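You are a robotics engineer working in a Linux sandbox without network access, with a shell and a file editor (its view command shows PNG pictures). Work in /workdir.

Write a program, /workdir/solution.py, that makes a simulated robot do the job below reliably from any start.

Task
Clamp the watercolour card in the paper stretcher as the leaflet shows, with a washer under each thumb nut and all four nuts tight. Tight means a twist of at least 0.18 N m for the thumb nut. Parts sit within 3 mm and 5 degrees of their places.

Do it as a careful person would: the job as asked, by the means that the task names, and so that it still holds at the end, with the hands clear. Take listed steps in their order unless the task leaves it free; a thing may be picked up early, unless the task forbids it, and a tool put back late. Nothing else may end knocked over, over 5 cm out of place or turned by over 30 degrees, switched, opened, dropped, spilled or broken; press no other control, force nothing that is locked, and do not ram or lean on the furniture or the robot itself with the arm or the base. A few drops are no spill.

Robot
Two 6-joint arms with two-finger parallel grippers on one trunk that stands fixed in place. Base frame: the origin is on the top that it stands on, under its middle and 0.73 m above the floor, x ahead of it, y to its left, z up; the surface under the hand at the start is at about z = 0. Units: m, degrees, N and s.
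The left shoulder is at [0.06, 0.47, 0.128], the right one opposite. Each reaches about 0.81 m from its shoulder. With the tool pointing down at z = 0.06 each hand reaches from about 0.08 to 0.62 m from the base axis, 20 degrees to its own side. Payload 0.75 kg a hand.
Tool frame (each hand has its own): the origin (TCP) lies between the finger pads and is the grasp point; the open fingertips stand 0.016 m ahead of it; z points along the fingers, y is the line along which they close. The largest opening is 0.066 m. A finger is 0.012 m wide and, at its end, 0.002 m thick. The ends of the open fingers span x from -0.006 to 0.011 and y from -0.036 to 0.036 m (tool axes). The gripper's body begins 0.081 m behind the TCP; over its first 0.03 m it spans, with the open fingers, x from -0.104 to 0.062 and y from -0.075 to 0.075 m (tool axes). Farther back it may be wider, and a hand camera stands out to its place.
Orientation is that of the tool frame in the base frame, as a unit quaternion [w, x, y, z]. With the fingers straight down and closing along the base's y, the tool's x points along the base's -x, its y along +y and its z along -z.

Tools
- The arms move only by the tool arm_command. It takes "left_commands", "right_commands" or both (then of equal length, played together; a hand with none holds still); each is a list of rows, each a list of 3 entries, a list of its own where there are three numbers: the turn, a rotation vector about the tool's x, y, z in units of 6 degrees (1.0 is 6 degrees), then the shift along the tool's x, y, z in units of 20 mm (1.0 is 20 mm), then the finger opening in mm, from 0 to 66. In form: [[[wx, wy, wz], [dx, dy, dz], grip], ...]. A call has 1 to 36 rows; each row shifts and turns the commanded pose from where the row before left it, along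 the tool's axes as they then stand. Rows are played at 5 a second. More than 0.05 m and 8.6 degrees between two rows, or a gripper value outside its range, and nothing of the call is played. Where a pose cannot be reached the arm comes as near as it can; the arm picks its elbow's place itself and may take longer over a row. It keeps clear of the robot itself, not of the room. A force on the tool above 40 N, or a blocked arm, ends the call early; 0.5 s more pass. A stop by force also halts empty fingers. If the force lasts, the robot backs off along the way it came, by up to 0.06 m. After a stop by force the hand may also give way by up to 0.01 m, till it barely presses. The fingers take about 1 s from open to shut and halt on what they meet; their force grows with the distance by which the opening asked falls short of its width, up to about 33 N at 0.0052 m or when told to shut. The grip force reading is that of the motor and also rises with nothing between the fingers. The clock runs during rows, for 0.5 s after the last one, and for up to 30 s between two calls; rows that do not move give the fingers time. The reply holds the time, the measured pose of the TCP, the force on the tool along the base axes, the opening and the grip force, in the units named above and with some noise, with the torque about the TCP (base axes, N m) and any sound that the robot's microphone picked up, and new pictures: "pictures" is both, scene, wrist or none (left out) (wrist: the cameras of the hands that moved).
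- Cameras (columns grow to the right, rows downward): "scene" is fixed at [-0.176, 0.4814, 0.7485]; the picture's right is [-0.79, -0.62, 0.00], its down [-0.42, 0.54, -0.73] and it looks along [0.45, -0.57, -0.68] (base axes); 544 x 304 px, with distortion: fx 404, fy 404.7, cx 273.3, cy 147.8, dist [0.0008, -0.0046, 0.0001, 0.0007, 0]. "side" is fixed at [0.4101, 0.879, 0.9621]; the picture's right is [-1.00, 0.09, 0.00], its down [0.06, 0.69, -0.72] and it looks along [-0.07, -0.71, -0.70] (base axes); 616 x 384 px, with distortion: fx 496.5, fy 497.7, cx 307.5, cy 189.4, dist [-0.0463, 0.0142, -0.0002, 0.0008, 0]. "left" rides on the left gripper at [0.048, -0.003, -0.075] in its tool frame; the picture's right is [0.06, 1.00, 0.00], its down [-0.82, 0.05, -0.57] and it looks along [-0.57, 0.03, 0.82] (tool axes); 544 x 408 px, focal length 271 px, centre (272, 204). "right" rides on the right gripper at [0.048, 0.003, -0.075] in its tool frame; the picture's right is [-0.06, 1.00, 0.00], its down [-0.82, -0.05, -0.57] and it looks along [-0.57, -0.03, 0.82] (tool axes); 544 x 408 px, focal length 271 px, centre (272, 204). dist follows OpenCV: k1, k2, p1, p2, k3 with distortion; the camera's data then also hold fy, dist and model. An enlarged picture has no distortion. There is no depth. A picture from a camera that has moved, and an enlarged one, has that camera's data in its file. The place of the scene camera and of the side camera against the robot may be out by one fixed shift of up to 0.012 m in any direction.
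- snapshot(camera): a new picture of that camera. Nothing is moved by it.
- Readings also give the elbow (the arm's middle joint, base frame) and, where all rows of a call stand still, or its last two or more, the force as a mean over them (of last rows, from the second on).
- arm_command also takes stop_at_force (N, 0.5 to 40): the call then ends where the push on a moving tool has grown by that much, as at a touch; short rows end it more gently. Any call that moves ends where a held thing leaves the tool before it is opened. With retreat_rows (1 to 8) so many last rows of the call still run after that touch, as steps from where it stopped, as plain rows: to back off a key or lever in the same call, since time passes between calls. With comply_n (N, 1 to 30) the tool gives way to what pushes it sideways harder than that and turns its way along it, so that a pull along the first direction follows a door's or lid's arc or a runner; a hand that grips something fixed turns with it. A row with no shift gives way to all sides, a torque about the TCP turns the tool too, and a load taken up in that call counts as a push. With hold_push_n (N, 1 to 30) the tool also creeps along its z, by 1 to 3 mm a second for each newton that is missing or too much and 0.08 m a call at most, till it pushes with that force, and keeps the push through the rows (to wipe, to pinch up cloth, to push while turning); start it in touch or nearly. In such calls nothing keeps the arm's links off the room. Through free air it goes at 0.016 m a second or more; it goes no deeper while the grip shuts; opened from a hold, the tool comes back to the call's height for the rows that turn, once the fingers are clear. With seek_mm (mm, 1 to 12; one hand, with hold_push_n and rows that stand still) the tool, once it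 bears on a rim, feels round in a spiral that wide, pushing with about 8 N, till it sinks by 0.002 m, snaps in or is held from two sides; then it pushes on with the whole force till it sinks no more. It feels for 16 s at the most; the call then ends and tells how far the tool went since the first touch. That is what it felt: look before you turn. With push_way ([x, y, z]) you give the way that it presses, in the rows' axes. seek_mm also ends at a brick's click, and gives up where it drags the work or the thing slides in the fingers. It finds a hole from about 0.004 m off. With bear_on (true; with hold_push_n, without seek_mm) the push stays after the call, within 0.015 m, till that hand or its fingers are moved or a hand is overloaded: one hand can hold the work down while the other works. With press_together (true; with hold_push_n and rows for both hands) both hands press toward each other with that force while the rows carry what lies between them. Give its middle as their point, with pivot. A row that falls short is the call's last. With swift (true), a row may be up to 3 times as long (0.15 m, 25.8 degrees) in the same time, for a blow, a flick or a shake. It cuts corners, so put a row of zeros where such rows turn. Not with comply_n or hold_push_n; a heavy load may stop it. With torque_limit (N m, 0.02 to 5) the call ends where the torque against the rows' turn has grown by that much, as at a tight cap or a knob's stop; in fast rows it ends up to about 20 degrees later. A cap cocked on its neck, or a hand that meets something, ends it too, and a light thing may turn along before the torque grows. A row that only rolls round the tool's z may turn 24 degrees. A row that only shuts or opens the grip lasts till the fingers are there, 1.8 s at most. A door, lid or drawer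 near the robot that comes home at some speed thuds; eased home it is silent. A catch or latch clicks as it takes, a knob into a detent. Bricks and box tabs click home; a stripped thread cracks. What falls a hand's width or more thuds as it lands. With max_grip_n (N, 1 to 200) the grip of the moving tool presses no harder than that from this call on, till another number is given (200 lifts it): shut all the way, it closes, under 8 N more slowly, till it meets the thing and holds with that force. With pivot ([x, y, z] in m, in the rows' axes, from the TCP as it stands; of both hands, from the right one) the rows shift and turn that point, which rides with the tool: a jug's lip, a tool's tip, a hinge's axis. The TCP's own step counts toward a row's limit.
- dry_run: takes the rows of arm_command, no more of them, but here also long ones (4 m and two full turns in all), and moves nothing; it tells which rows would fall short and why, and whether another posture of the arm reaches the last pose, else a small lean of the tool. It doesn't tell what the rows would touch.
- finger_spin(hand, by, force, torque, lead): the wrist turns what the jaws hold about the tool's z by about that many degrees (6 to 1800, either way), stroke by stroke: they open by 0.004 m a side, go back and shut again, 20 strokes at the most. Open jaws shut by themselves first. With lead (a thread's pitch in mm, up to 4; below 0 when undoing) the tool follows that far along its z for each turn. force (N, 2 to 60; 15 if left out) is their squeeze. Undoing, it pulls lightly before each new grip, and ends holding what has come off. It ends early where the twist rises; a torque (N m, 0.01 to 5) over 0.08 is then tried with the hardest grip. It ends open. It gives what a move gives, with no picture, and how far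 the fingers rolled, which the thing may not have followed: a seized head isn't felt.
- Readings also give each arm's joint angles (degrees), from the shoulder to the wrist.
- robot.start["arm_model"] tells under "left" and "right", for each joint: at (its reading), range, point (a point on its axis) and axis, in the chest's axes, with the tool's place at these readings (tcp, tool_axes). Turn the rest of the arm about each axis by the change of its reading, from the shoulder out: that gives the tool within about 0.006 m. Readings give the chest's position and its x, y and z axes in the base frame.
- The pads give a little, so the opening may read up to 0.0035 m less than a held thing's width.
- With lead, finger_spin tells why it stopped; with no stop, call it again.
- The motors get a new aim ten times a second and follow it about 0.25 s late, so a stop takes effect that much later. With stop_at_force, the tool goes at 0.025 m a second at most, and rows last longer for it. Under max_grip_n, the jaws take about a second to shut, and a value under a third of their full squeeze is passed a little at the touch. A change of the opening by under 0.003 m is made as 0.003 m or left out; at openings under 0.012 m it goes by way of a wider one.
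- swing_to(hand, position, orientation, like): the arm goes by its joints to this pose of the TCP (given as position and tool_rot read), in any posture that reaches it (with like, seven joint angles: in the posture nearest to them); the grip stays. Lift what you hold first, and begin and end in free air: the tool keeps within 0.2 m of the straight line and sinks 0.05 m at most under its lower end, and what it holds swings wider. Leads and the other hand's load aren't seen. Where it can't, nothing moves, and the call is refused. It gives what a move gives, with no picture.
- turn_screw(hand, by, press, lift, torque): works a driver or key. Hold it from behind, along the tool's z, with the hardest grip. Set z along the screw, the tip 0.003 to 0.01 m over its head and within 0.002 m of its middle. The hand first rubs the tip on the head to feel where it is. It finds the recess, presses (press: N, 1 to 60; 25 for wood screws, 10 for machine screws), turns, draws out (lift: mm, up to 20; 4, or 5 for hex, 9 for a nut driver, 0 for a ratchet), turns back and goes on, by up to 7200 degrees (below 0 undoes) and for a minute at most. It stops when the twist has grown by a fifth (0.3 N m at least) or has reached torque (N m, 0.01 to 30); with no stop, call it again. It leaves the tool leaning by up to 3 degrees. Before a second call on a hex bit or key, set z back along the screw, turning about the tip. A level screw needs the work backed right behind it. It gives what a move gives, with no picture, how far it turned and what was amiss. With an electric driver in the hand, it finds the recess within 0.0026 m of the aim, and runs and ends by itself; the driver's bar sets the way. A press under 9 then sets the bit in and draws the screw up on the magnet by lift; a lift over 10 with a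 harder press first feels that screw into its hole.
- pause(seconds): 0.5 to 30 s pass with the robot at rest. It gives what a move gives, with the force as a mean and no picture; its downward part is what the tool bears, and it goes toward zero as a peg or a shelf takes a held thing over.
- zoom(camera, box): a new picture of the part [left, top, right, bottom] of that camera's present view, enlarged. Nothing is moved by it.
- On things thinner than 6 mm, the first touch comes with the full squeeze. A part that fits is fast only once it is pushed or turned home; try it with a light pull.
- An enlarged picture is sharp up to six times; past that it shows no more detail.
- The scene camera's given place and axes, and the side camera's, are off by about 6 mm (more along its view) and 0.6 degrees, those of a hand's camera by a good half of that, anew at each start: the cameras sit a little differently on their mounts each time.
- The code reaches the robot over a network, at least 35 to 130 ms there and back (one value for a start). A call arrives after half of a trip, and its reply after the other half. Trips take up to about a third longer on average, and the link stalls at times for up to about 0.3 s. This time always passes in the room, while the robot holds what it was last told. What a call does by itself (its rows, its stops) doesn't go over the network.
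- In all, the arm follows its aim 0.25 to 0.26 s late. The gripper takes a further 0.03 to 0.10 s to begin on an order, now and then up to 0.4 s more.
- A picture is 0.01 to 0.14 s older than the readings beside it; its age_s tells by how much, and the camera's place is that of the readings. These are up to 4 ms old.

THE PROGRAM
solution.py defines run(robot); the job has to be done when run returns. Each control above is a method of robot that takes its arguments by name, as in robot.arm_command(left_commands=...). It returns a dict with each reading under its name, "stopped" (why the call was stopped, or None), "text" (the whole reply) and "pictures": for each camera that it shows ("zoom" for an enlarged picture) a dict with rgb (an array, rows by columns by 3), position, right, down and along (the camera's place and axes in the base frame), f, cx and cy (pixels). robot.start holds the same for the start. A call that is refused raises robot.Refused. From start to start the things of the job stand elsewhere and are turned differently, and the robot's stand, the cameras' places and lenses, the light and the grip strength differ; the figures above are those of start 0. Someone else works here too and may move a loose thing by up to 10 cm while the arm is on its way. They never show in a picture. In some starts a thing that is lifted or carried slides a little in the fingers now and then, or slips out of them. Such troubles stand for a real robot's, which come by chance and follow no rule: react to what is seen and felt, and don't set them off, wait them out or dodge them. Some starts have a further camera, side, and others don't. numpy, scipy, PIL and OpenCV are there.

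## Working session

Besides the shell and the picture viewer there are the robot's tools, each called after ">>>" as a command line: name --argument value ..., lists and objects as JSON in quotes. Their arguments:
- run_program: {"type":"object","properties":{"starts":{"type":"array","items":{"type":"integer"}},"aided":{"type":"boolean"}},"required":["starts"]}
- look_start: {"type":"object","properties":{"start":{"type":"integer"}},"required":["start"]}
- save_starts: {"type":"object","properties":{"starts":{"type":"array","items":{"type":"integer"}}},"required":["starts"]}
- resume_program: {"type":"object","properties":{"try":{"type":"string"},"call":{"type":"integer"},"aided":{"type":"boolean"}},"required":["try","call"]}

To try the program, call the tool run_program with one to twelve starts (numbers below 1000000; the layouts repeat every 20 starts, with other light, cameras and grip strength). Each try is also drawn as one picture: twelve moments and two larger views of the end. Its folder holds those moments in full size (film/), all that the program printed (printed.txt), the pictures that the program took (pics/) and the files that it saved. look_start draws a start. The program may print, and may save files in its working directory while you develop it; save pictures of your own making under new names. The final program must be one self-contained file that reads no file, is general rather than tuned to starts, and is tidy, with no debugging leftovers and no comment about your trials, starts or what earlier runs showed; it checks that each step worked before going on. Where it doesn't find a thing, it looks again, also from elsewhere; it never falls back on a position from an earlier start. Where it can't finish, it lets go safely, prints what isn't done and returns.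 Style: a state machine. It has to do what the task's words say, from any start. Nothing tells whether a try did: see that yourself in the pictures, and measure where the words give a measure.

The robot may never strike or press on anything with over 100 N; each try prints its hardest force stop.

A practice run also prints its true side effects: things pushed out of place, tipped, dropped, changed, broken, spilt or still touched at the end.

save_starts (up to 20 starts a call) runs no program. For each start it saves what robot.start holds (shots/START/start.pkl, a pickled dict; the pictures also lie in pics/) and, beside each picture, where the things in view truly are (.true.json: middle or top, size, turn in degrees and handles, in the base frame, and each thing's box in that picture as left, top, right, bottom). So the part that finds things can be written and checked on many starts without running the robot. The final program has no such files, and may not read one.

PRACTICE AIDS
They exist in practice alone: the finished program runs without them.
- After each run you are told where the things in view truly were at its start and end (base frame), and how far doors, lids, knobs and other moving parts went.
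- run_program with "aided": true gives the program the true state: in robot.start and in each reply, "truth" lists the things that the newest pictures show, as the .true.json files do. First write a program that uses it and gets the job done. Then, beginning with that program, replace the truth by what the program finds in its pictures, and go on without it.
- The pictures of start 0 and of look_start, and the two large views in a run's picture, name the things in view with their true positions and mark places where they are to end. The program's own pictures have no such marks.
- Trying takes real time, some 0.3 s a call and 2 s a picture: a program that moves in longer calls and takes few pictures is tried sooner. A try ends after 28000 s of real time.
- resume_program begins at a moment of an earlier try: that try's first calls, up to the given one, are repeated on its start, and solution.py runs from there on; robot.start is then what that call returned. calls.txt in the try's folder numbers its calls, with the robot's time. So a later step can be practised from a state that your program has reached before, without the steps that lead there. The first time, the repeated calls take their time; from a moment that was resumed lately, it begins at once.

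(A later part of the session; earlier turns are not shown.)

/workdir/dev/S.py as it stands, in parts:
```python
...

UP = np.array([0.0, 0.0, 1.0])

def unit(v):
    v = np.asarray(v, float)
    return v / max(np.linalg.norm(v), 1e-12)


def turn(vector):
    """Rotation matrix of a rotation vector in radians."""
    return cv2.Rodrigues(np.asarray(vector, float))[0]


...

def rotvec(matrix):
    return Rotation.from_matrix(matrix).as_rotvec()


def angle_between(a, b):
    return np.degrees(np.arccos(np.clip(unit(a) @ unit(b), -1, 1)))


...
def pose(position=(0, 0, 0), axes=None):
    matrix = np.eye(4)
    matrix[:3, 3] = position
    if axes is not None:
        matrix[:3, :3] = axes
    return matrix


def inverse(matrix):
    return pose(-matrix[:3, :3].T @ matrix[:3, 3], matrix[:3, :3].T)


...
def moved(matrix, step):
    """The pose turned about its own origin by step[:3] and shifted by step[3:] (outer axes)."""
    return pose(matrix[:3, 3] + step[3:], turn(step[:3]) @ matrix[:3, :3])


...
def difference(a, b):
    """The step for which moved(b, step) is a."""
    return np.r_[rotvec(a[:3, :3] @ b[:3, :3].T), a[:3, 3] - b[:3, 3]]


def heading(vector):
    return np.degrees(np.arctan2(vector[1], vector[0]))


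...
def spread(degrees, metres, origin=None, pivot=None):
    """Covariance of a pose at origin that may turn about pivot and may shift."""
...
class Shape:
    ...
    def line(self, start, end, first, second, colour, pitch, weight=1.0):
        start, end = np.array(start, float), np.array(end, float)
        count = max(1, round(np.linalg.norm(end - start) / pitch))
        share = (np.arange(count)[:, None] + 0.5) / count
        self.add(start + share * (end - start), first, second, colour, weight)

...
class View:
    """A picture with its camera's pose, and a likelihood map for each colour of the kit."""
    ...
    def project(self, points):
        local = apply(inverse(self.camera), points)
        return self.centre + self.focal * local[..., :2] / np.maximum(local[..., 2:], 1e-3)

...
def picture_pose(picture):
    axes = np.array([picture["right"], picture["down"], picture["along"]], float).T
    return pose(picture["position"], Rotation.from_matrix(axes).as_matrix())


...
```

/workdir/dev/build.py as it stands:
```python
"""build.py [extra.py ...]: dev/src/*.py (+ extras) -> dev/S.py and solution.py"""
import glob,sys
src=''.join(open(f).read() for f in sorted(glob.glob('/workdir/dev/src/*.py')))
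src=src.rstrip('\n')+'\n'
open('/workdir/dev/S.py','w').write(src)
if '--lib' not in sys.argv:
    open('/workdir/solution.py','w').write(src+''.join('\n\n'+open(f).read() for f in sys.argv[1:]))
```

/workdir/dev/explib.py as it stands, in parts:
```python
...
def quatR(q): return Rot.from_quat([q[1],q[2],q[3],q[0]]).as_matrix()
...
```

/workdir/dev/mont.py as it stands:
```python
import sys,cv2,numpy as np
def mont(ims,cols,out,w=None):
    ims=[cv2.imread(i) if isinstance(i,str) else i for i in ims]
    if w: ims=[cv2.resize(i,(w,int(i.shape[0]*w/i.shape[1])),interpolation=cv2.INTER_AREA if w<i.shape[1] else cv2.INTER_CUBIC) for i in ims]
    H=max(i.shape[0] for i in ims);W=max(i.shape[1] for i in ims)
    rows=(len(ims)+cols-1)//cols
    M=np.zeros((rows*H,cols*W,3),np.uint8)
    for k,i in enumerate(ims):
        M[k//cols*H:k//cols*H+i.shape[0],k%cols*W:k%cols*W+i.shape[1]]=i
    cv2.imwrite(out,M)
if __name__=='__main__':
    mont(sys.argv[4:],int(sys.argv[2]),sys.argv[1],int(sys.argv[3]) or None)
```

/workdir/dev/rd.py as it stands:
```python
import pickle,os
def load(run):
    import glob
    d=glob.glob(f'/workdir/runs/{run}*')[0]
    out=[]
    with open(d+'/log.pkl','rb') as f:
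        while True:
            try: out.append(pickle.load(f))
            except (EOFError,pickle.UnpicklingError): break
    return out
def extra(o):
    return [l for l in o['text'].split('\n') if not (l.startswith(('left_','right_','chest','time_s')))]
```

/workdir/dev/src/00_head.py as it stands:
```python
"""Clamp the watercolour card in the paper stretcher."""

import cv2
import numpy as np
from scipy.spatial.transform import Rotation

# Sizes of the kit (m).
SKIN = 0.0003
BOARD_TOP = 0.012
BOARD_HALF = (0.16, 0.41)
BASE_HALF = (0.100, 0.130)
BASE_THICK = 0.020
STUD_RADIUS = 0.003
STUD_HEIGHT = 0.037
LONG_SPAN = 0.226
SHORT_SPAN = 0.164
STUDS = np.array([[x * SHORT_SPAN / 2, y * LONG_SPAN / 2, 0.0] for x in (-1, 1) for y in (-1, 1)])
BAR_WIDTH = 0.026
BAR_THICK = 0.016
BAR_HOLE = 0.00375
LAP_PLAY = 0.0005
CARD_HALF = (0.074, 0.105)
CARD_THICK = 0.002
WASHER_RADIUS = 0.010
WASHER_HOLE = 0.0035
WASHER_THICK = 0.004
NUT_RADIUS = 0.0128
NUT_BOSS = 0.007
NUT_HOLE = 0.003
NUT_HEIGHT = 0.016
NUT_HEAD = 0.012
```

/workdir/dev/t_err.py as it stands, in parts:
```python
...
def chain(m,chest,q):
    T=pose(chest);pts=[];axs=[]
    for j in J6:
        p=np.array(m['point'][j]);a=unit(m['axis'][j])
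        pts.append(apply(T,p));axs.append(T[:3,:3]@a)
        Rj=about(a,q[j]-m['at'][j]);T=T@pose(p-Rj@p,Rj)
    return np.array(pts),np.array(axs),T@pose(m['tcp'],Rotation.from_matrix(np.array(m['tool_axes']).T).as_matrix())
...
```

View /workdir/dev/m.png

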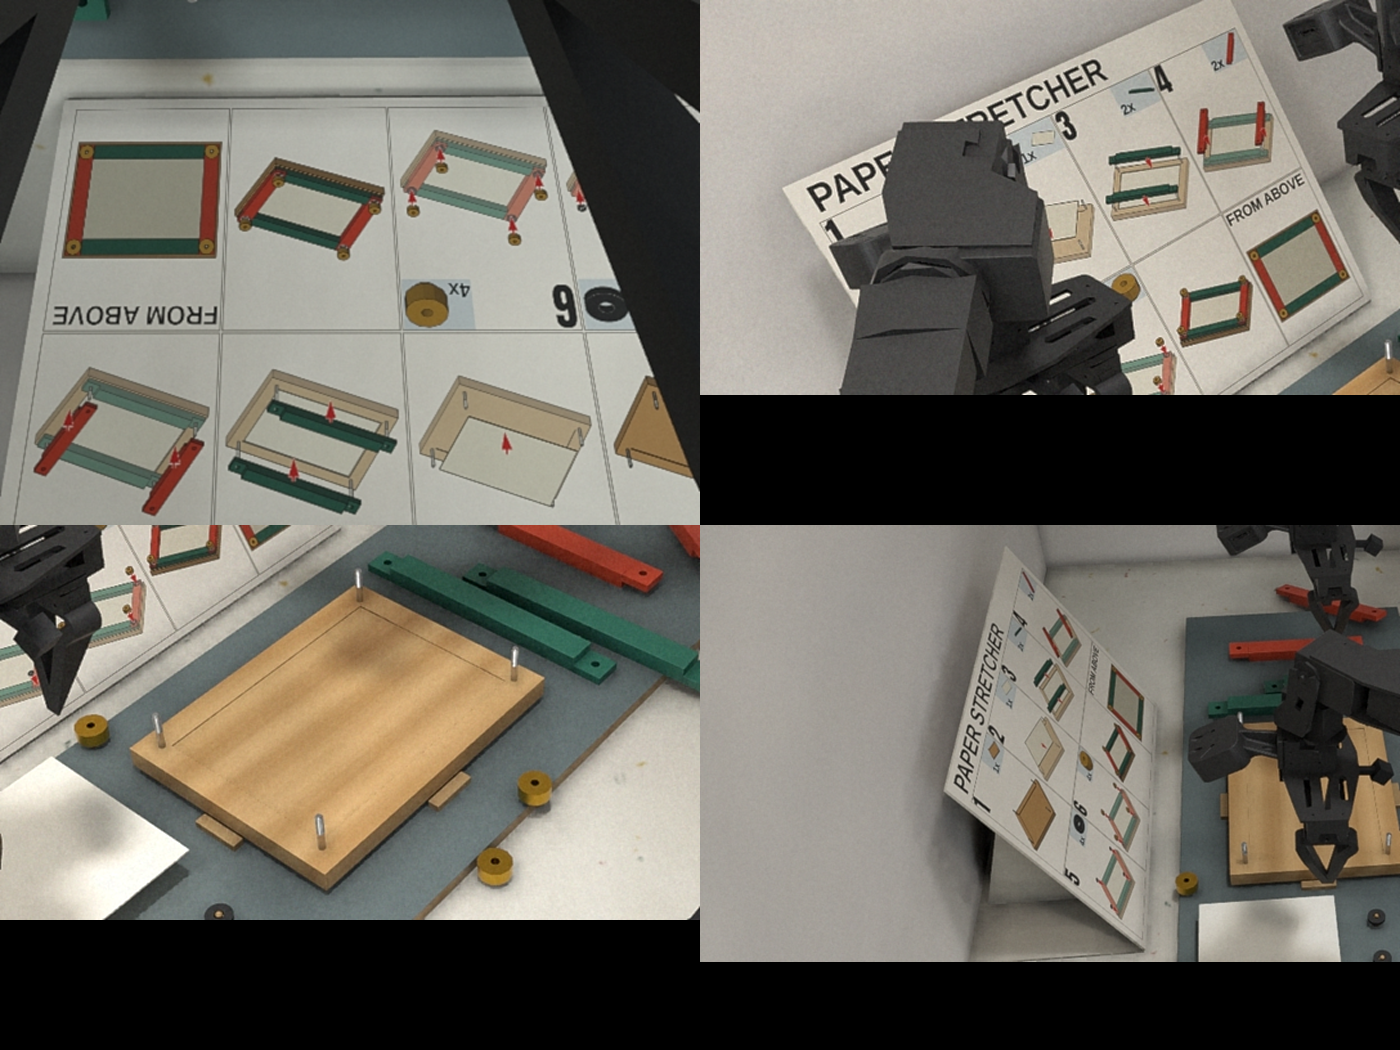

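View /workdir/dev/m2.png

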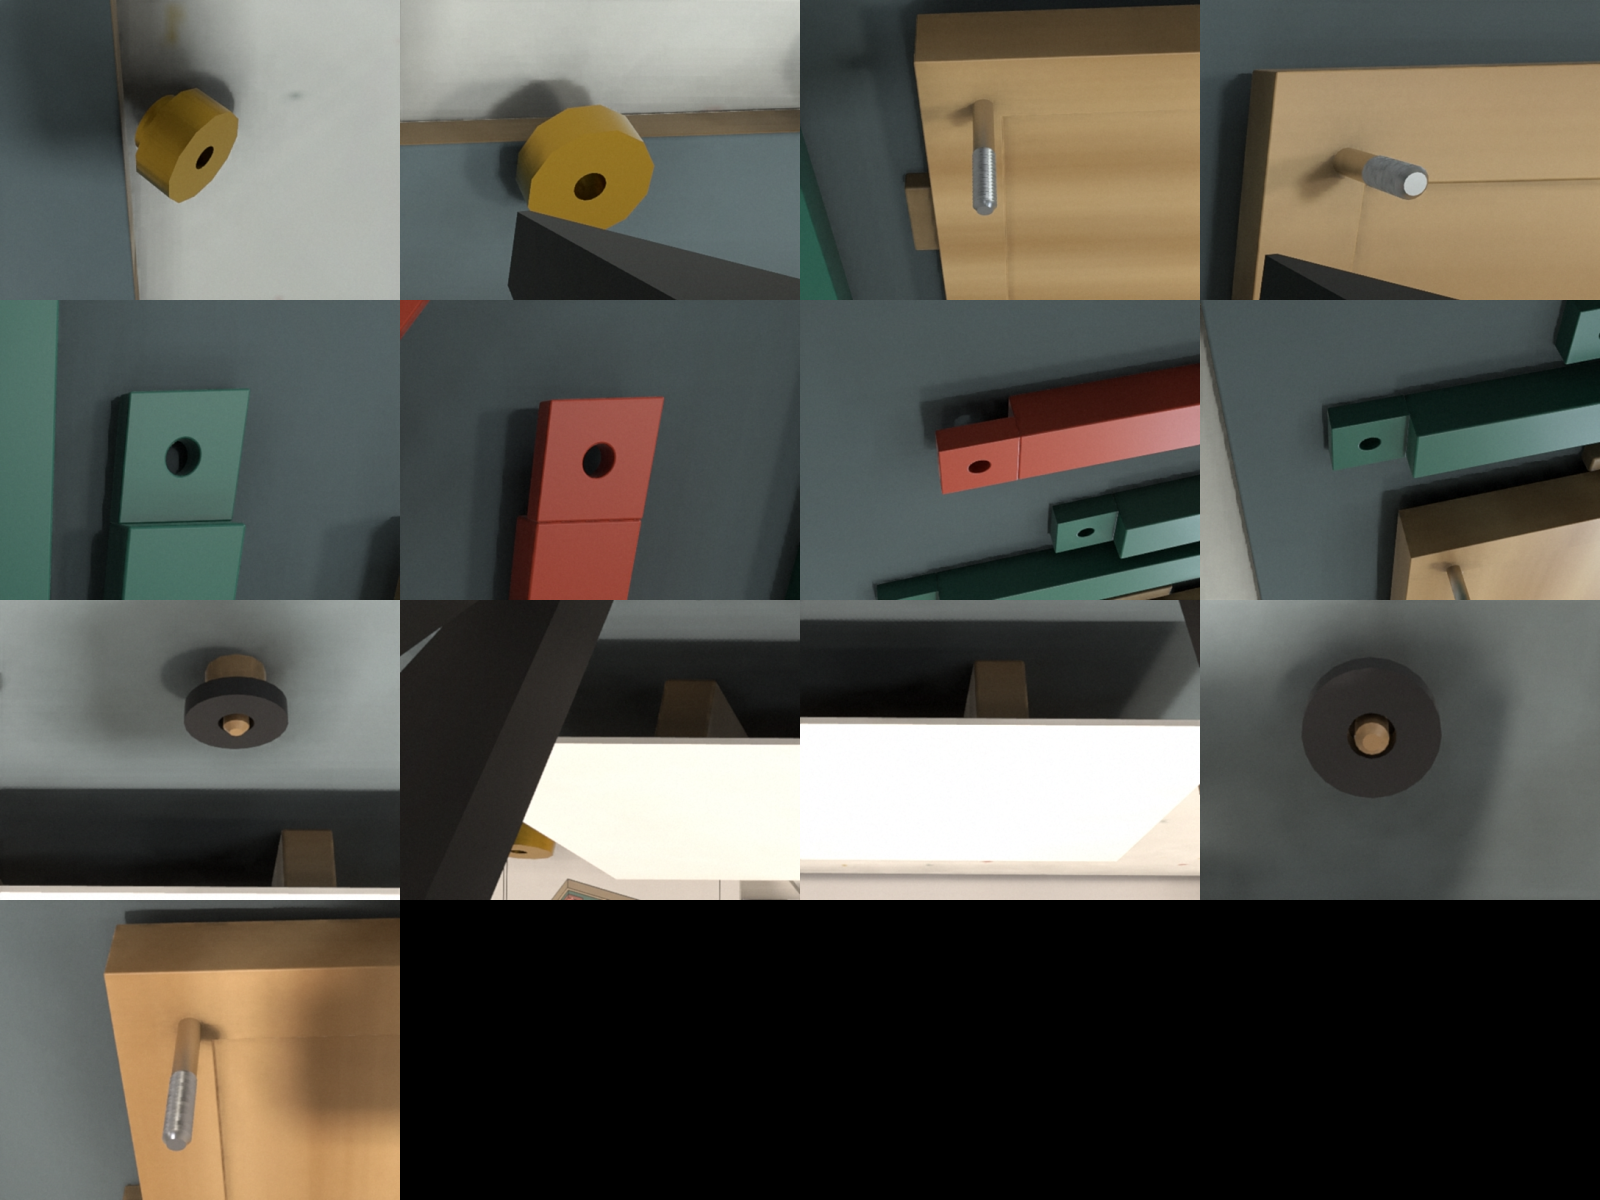

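```bash
cd /workdir; python3 dev/mont.py dev/m.png 3 500 runs/004_start0/pics/0{23,27,28,29,30,32}_right.png; python3 - <<'E'
import sys; sys.path.insert(0,'/workdir/dev')
from rd import *
L=load('004_start0')
print(L[0][2].keys()); print(L[0][2]['arm_model']['right'])
print(L[2][2]['text']); print({k:(v if k!='rgb' else 0) for k,v in L[2][2]['pictures']['right'].items()})
E
```

```text
dict_keys(['stopped', 'text', 'time_s', 'left_position', 'left_tool_rot', 'left_force', 'left_ft_torque', 'left_finger_gap', 'left_gripper_force', 'left_joint angles', 'left_elbow', 'right_position', 'right_tool_rot', 'right_force', 'right_ft_torque', 'right_finger_gap', 'right_gripper_force', 'right_joint angles', 'right_elbow', 'chest position', 'chest axes', 'pictures', 'arm_model'])
{'at': [52.2, 18.8, 0.0, 59.59, 0.05, 102.93, 51.73], 'range': [[-175.0, 175.0], [-104.0, 70.0], [0.0, 0.0], [2.0, 178.0], [-175.0, 175.0], [-105.0, 126.0], [-175.0, 175.0]], 'point': [[0.06, -0.47, -0.048], [0.06, -0.47, 0.0], [0.06, -0.47, 0.0], [0.1538, -0.3491, 0.2648], [0.2739, -0.1943, 0.3051], [0.3339, -0.1169, 0.3252], [0.3324, -0.1187, 0.2205]], 'axis': [[0.0, 0.0, 1.0], [-0.7901, 0.613, 0.0], [0.0, 0.0, 0.0], [-0.7901, 0.613, 0.0], [0.6004, 0.7739, 0.2012], [-0.7902, 0.6128, 0.0008], [-0.0148, -0.0177, -0.9997]], 'slides': [False, False, False, False, False, False, False], 'tcp': [0.3311, -0.1204, 0.1255], 'tool_axes': [[-0.9999, -0.0074, 0.0141], [-0.0076, 0.9998, -0.0176], [-0.014, -0.0177, -0.9997]]}
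time_s: 5.6
left_position: [0.36, 0.2111, 0.2293]
left_tool_rot: [-0.009, 0.002, 1.0, 0.006]
left_force: [0.5, -1.8, 1.0]
left_ft_torque: [0.07, 0.02, -0.01]
left_finger_gap: 0.0659
left_gripper_force: 0.0
left_joint angles: [40.7, 8.0, 0.0, 79.6, 0.1, 93.6, 40.4]
left_elbow: [0.137, 0.4041, 0.4169]
right_position: [0.1854, 0.0468, 0.0764]
right_tool_rot: [-0.001, 0.707, -0.707, 0.006]
right_force: [-2.2, -10.0, -0.6]
right_ft_torque: [0.09, 0.05, 0.05]
right_finger_gap: 0.0659
right_gripper_force: 0.2
right_joint angles: [76.6, 39.3, 0.0, 59.5, -0.6, 81.4, -13.4]
right_elbow: [0.115, -0.2399, 0.3221]
right hand out of reach, approached as far as the arm can: row 10 (row 10: the arm would meet the robot's body; short by 0.022 m and 0.0 degrees)
right joints allow a turn about the tool's z of: [180.0, -160.0]
chest position: [-0.0002, -0.0001, 0.1278]
chest axes: [[1.0, 0.0, 0.0], [0.0, 1.0, 0.0], [0.0, 0.0, 1.0]]
{'position': array([ 0.1813, -0.0003,  0.1508]), 'right': array([-0.9982,  0.0587, -0.009 ]), 'down': array([0.0431, 0.8202, 0.5704]), 'along': array([ 0.0409,  0.5691, -0.8213]), 'f': 271.2, 'cx': 272.0, 'cy': 204.0, 'age_s': 0.053, 'rgb': 0}
```

View /workdir/dev/m.png

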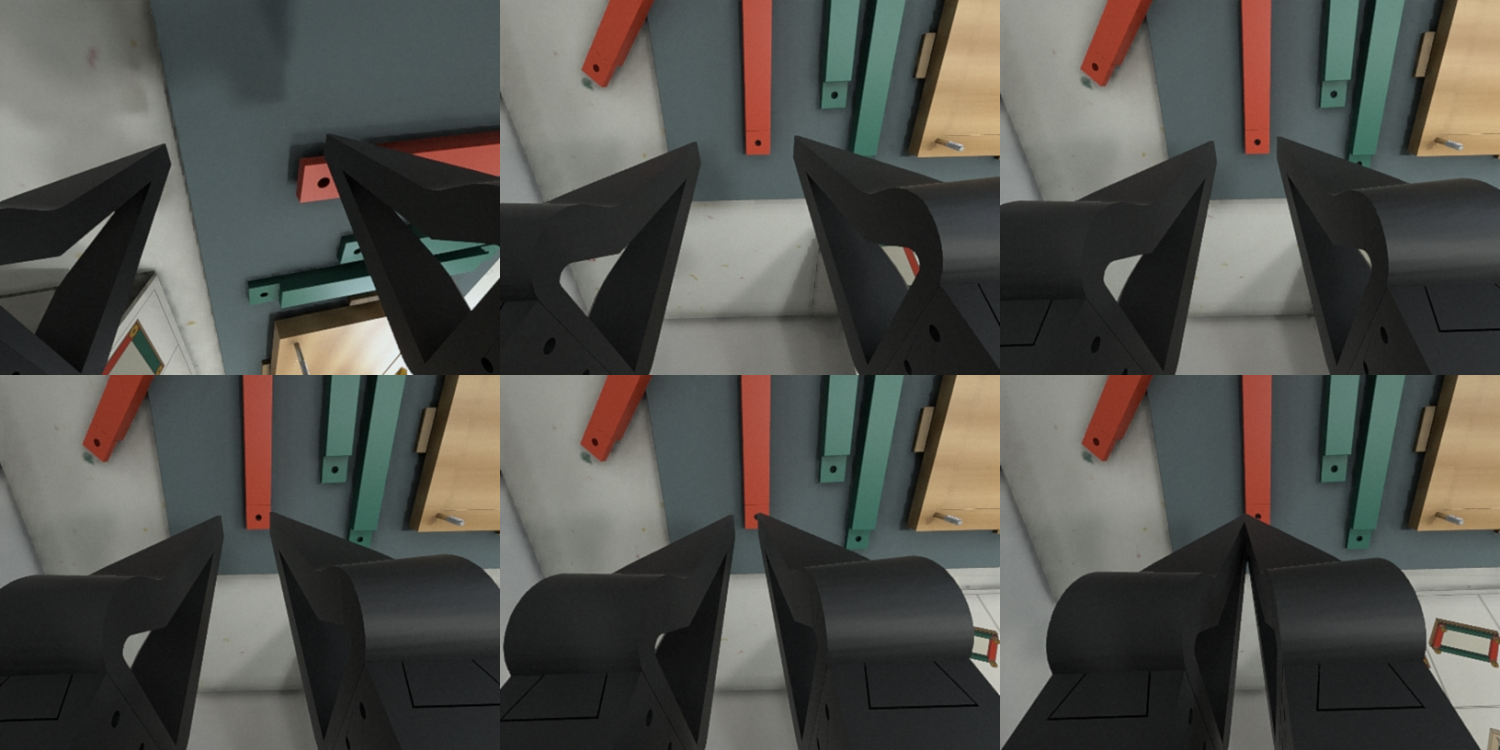

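```bash
cd /workdir; python3 dev/mont.py dev/m.png 4 400 $(for i in $(seq 0 19); do echo shots/$i/pics/000_scene.png; done); python3 - <<'E'
import sys,pickle; sys.path.insert(0,'/workdir/dev')
from S import *; from explib import quatR
np.set_printoptions(precision=2,suppress=True,linewidth=200)
for h in('left','right'):
    M=[]
    for i in range(20):
        s=pickle.load(open(f'shots/{i}/start.pkl','rb'))
        m=inverse(pose(s[h+'_position'],quatR(s[h+'_tool_rot'])))@picture_pose(s['pictures'][h])
        M.append(np.r_[np.degrees(rotvec(m[:3,:3])),m[:3,3]*1000,s['pictures'][h]['f'],np.array(s['arm_model'][h]['point'][1])*1000,s['chest position'][2]*1000,np.array(s[h+'_position'])*1000])
    M=np.array(M);print(M.mean(0),M.std(0),sep='\n')
E
```

```text
[-28.1  -26.46  83.61  48.04  -3.04 -74.18 271.2   60.   470.     0.   127.96 322.2  202.44 260.12]
[ 0.05  0.07  0.06  0.63  0.56  0.18  0.    0.    0.    0.    0.09 31.68 58.07 30.69]
[ -26.9   -28.52   90.2    47.91    3.02  -74.28  271.2    60.   -470.      0.    127.96  327.35 -111.8   235.72]
[ 0.07  0.06  0.06  0.51  0.61  0.18  0.    0.    0.    0.    0.09 30.42 98.96 18.03]
```

View /workdir/dev/m.png

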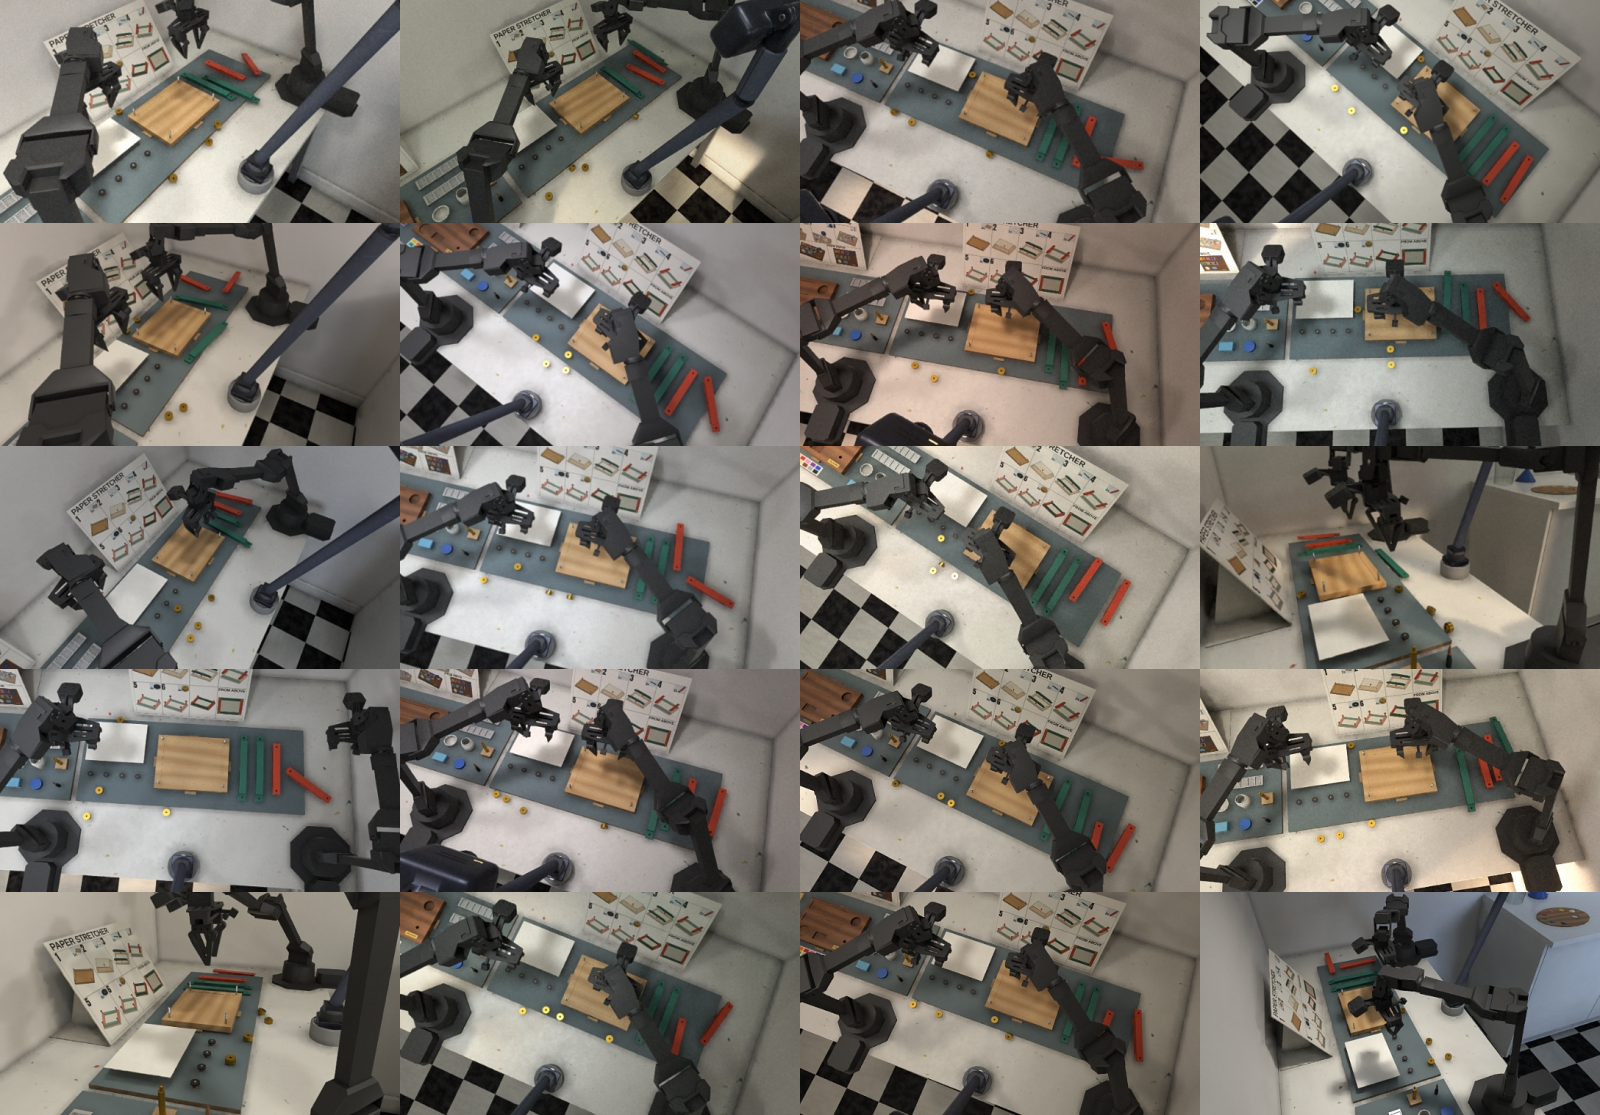

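```bash
cd /workdir; df -h . | tail -1; cp dev/src/40_kinematics.py dev/old_40_kinematics.py
python3 - <<'E'
import re
p='/workdir/dev/src/10_geometry.py';s=open(p).read()
s=s.replace('UP = np.array([0.0, 0.0, 1.0])','AHEAD, LEFT, UP = np.eye(3)\nDOWNWARD = np.diag([-1.0, 1.0, -1.0])')
s=s.replace('''def rotvec(matrix):
    return Rotation.from_matrix(matrix).as_rotvec()
''','''def rotvec(matrix):
    sine = np.array([matrix[2, 1] - matrix[1, 2], matrix[0, 2] - matrix[2, 0], matrix[1, 0] - matrix[0, 1]]) / 2
    cosine = (np.trace(matrix) - 1) / 2
    if cosine < -0.9:
        return Rotation.from_matrix(matrix).as_rotvec()
    return unit(sine) * np.arctan2(np.linalg.norm(sine), cosine)
''')
s=s.replace('''def heading(vector):''','''def between(start, end, stride, degrees):
    """Poses on the straight way from start (left out) to end, at most a stride and an angle apart."""
    step = difference(end, start)
    count = max(np.linalg.norm(step[3:]) / stride, np.degrees(np.linalg.norm(step[:3])) / degrees)
    return [moved(start, step * share) for share in np.linspace(0, 1, int(count) + 2)[1:]]


def heading(vector):''')
open(p,'w').write(s)
E
cat > dev/src/40_kinematics.py <<'E'
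# ---------------------------------------------------------------- kinematics and calibration

class Chain:
    """Closed-form kinematics of a waist, two links and a spherical wrist, without any errors."""

    def __init__(self, model, chest):
        points = np.array(model["point"], float)
        self.shoulder = points[1] + chest
        self.upper = np.linalg.norm(points[3] - points[1])
        self.fore = np.linalg.norm(points[5] - points[3])
        self.hand = np.linalg.norm(model["tcp"] - points[5])
        self.side = np.sign(self.shoulder[1])
        waist = sorted([-self.side * WAIST_INWARD, self.side * WAIST_OUTWARD])
        self.limits = np.radians([waist, (-60, 79), (10, 150), (-130, 130), (14, 124), (-172, 172)])

    def frames(self, joints):
        """The axes of the upper arm, the forearm, the wrist and the tool."""
        upper = turn(joints[0] * UP) @ turn(joints[1] * LEFT)
        fore = upper @ turn(joints[2] * LEFT)
        wrist = fore @ turn(joints[3] * UP) @ turn(joints[4] * LEFT)
        return upper, fore, wrist, wrist @ turn(joints[5] * UP)

    def forward(self, joints):
        upper, fore, _, tool = self.frames(joints)
        return pose(self.shoulder + self.upper * upper[:, 2] + self.fore * fore[:, 2] + self.hand * tool[:, 2], tool)

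    def solve(self, tool):
        """The joints for a pose with the elbow up; past the arm's reach they are those of a straight arm."""
        wrist = tool[:3, 3] - self.hand * tool[:3, 2] - self.shoulder
        waist = np.arctan2(wrist[1], wrist[0])
        bend = np.arccos(min(1, (wrist @ wrist - self.upper ** 2 - self.fore ** 2) / (2 * self.upper * self.fore)))
        lift = (np.arctan2(np.hypot(wrist[0], wrist[1]), wrist[2])
                - np.arctan2(self.fore * np.sin(bend), self.upper + self.fore * np.cos(bend)))
        rest = (turn(waist * UP) @ turn((lift + bend) * LEFT)).T @ tool[:3, :3]
        return np.array([waist, lift, bend, np.arctan2(rest[1, 2], rest[0, 2]),
                         np.arccos(np.clip(rest[2, 2], -1, 1)), np.arctan2(rest[2, 1], -rest[2, 0])])

    def room(self, joints):
        """How many degrees the joints stay from their nearest limit."""
        return np.degrees(np.minimum(joints - self.limits[:, 0], self.limits[:, 1] - joints).min())

    def levers(self, joints):
        """The lever of the hand's weight about each joint."""
        upper, fore, wrist, _ = self.frames(joints)
        hand = np.cross(0.5 * self.hand * wrist[:, 2], -UP)
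        elbow = hand + np.cross(self.fore * fore[:, 2], -UP)
        shoulder = elbow + np.cross(self.upper * upper[:, 2], -UP)
        return np.array([0, shoulder @ upper[:, 1], elbow @ upper[:, 1], hand @ fore[:, 2], hand @ wrist[:, 1], 0])


class Calibration:
    """Where hand and camera truly are, learned from sightings of the stretcher's base and of the fingers.

    The unknowns are the joints' offsets, their sag, the arm's mounting and the camera's mounting.
    """

    SIGMA = np.r_[np.radians([1.5, 1, 1, 3, 2, 3]), np.radians([0.01, 0.3, 0.3, 2, 2, 0.01]),
                  np.radians([0.4, 0.4, 3]), 0.02, 0.02, 0.004, np.radians([0.5] * 3), [0.004] * 3]

    def __init__(self, chain, lens):
        self.chain, self.lens = chain, lens
        self.errors = np.zeros(len(self.SIGMA))
        self.covariance = np.diag(self.SIGMA ** 2)
        self.sightings = []

    def mounting(self, errors):
        return moved(pose(self.chain.shoulder), errors[12:18]) @ pose(-self.chain.shoulder)

    def eye(self, errors=None):
        """The camera's pose in the tool's frame."""
        return moved(self.lens, (self.errors if errors is None else errors)[18:])

    def tool(self, joints, errors=None):
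        errors = self.errors if errors is None else errors
        bent = joints + errors[:6] + errors[6:12] * self.chain.levers(joints)
        return self.mounting(errors) @ self.chain.forward(bent)

    def joints(self, tool):
        bent = self.chain.solve(inverse(self.mounting(self.errors)) @ tool) - self.errors[:6]
        return bent - self.errors[6:12] * self.chain.levers(bent)

    def expected(self, joints, place, errors):
        """A thing's pose before the camera; with no joints, its place is given in the tool's frame."""
        holder = np.eye(4) if joints is None else self.tool(joints, errors)
        return inverse(holder @ self.eye(errors)) @ place

    def slopes(self, joints, place):
        here = self.expected(joints, place, self.errors)
        return np.array([difference(self.expected(joints, place, self.errors + step), here) / 1e-6
                         for step in 1e-6 * np.eye(len(self.errors))]).T

    def doubt(self, joints, place):
        """The covariance with which a thing in a known place shows, in that place's outer axes."""
        back = np.kron(np.eye(2), place[:3, :3] @ self.expected(joints, place, self.errors)[:3, :3].T)
        slopes = back @ self.slopes(joints, place)
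        return slopes @ self.covariance @ slopes.T

    def learn(self, joints, place, camera, fit):
        """Takes in the fit of a thing whose place is known, made with the given pose of the camera."""
        into = np.kron(np.eye(2), camera[:3, :3].T)
        noise = into @ np.linalg.inv(fit.information + np.eye(6)) @ into.T + spread(0.05, 0.0002)
        self.sightings.append((joints, place, inverse(camera) @ fit.place, np.linalg.inv(noise)))
        slopes = [self.slopes(joints, place) for joints, place, _, _ in self.sightings]
        for damping in (1e6, 30, 12):
            normal, pull = np.diag(self.SIGMA ** -2), -self.errors / self.SIGMA ** 2
            for slope, (joints, place, seen, weight) in zip(slopes, self.sightings):
                miss = difference(seen, self.expected(joints, place, self.errors))
                weighted = slope.T @ weight / (1 + miss @ weight @ miss / damping)
                normal, pull = normal + weighted @ slope, pull + weighted @ miss
            self.covariance = np.linalg.inv(normal)
            self.errors = self.errors + self.covariance @ pull


E
cat >> dev/src/00_head.py <<'E'
E
python3 - <<'E'
p='/workdir/dev/src/00_head.py';s=open(p).read()
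s=s.rstrip('\n')+'''

# The robot.
WAIST_INWARD = 75.5
WAIST_OUTWARD = 60.0
WIDE_OPEN = 0.066
TIP = 0.016


'''
open(p,'w').write(s)
E
python3 dev/build.py --lib; python3 - <<'E'
import sys,time; sys.path.insert(0,'/workdir/dev')
from S import *; from rd import *; from explib import quatR
np.set_printoptions(precision=2,suppress=True,linewidth=200)
L=load('005_start0');st=L[0][2]
for h in('left','right'):
    ch=Chain(st['arm_model'][h],st['chest position']);D=[]
    for n,k,o in L[::7]:
        if h+'_position' not in o: continue
        T=pose(o[h+'_position'],quatR(o[h+'_tool_rot']));a=ch.solve(T);q=np.delete(o[h+'_joint angles'],2)
        s=-ch.side
        D.append(np.r_[np.degrees(a)-q*[s,1,1,s,1,s],1000*difference(ch.forward(a),T)])
    D=np.array(D);print(h,ch.shoulder,ch.upper,ch.fore,ch.hand,np.median(D,0),D.std(0),sep='\n')
t=time.time()
for i in range(1000): ch.forward(a)
print(time.time()-t);t=time.time()
for i in range(1000): ch.levers(a)
print(time.time()-t);t=time.time()
for i in range(1000): ch.solve(T)
print(time.time()-t)
E
```

```text
/dev/vda        252G  2.3G   79G   3% /
left
[0.06 0.47 0.13]
0.3059204635195233
0.30003866417513597
0.19974551309103292
[  0.05  11.18 -11.17  -0.03  -0.06  -0.01  -0.    -0.    -0.     0.     0.     0.  ]
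[0.05 0.07 0.07 0.05 0.08 0.04 0.   0.   0.   0.   0.   0.  ]
right
[ 0.06 -0.47  0.13]
0.3058337620342136
0.30000168332861066
0.1997502941174305
[ -0.02  11.26 -11.31  -0.     0.03   0.05  -0.     0.     0.     0.     0.     0.  ]
[0.04 0.04 0.06 0.05 0.07 0.08 0.   0.   0.   0.   0.   0.  ]
0.09873270988464355
0.19396734237670898
0.05834531784057617
```

```bash
cd /workdir; python3 - <<'E'
import sys,time,pickle; sys.path.insert(0,'/workdir/dev')
from S import *; from viz import *; from mont import mont
# plan view of the table plane from the scene cameras, to see walls, leaflet, post
ims=[]
for i in (7,12,14,1):
    s=pickle.load(open(f'shots/{i}/start.pkl','rb'))
    v=View(s['pictures']['scene'],np.ones(3))
    X,Y=np.meshgrid(np.arange(0.9,-0.2,-0.0025),np.arange(0.8,-1.0,-0.0025),indexing='ij')
    px=v.project(np.stack([X,Y,0*X],-1))
    im=cv2.remap(v.image,px[...,0].astype(np.float32),px[...,1].astype(np.float32),cv2.INTER_LINEAR)[...,::-1].astype(np.uint8).copy()
    for x in np.arange(-0.1,0.9,0.1):
        r=int(round((0.9-x)/0.0025));cv2.line(im,(0,r),(720,r),(255,0,0),1);cv2.putText(im,f'{x:.1f}',(0,r),0,0.4,(0,255,255))
    for y in np.arange(-0.9,0.8,0.1):
        c=int(round((0.8-y)/0.0025));cv2.line(im,(c,0),(c,440),(255,0,0),1);cv2.putText(im,f'{y:.1f}',(c,12),0,0.4,(0,255,255))
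    ims.append(im)
mont(ims,2,'dev/m.png')
E
```

```text
(no output)
```

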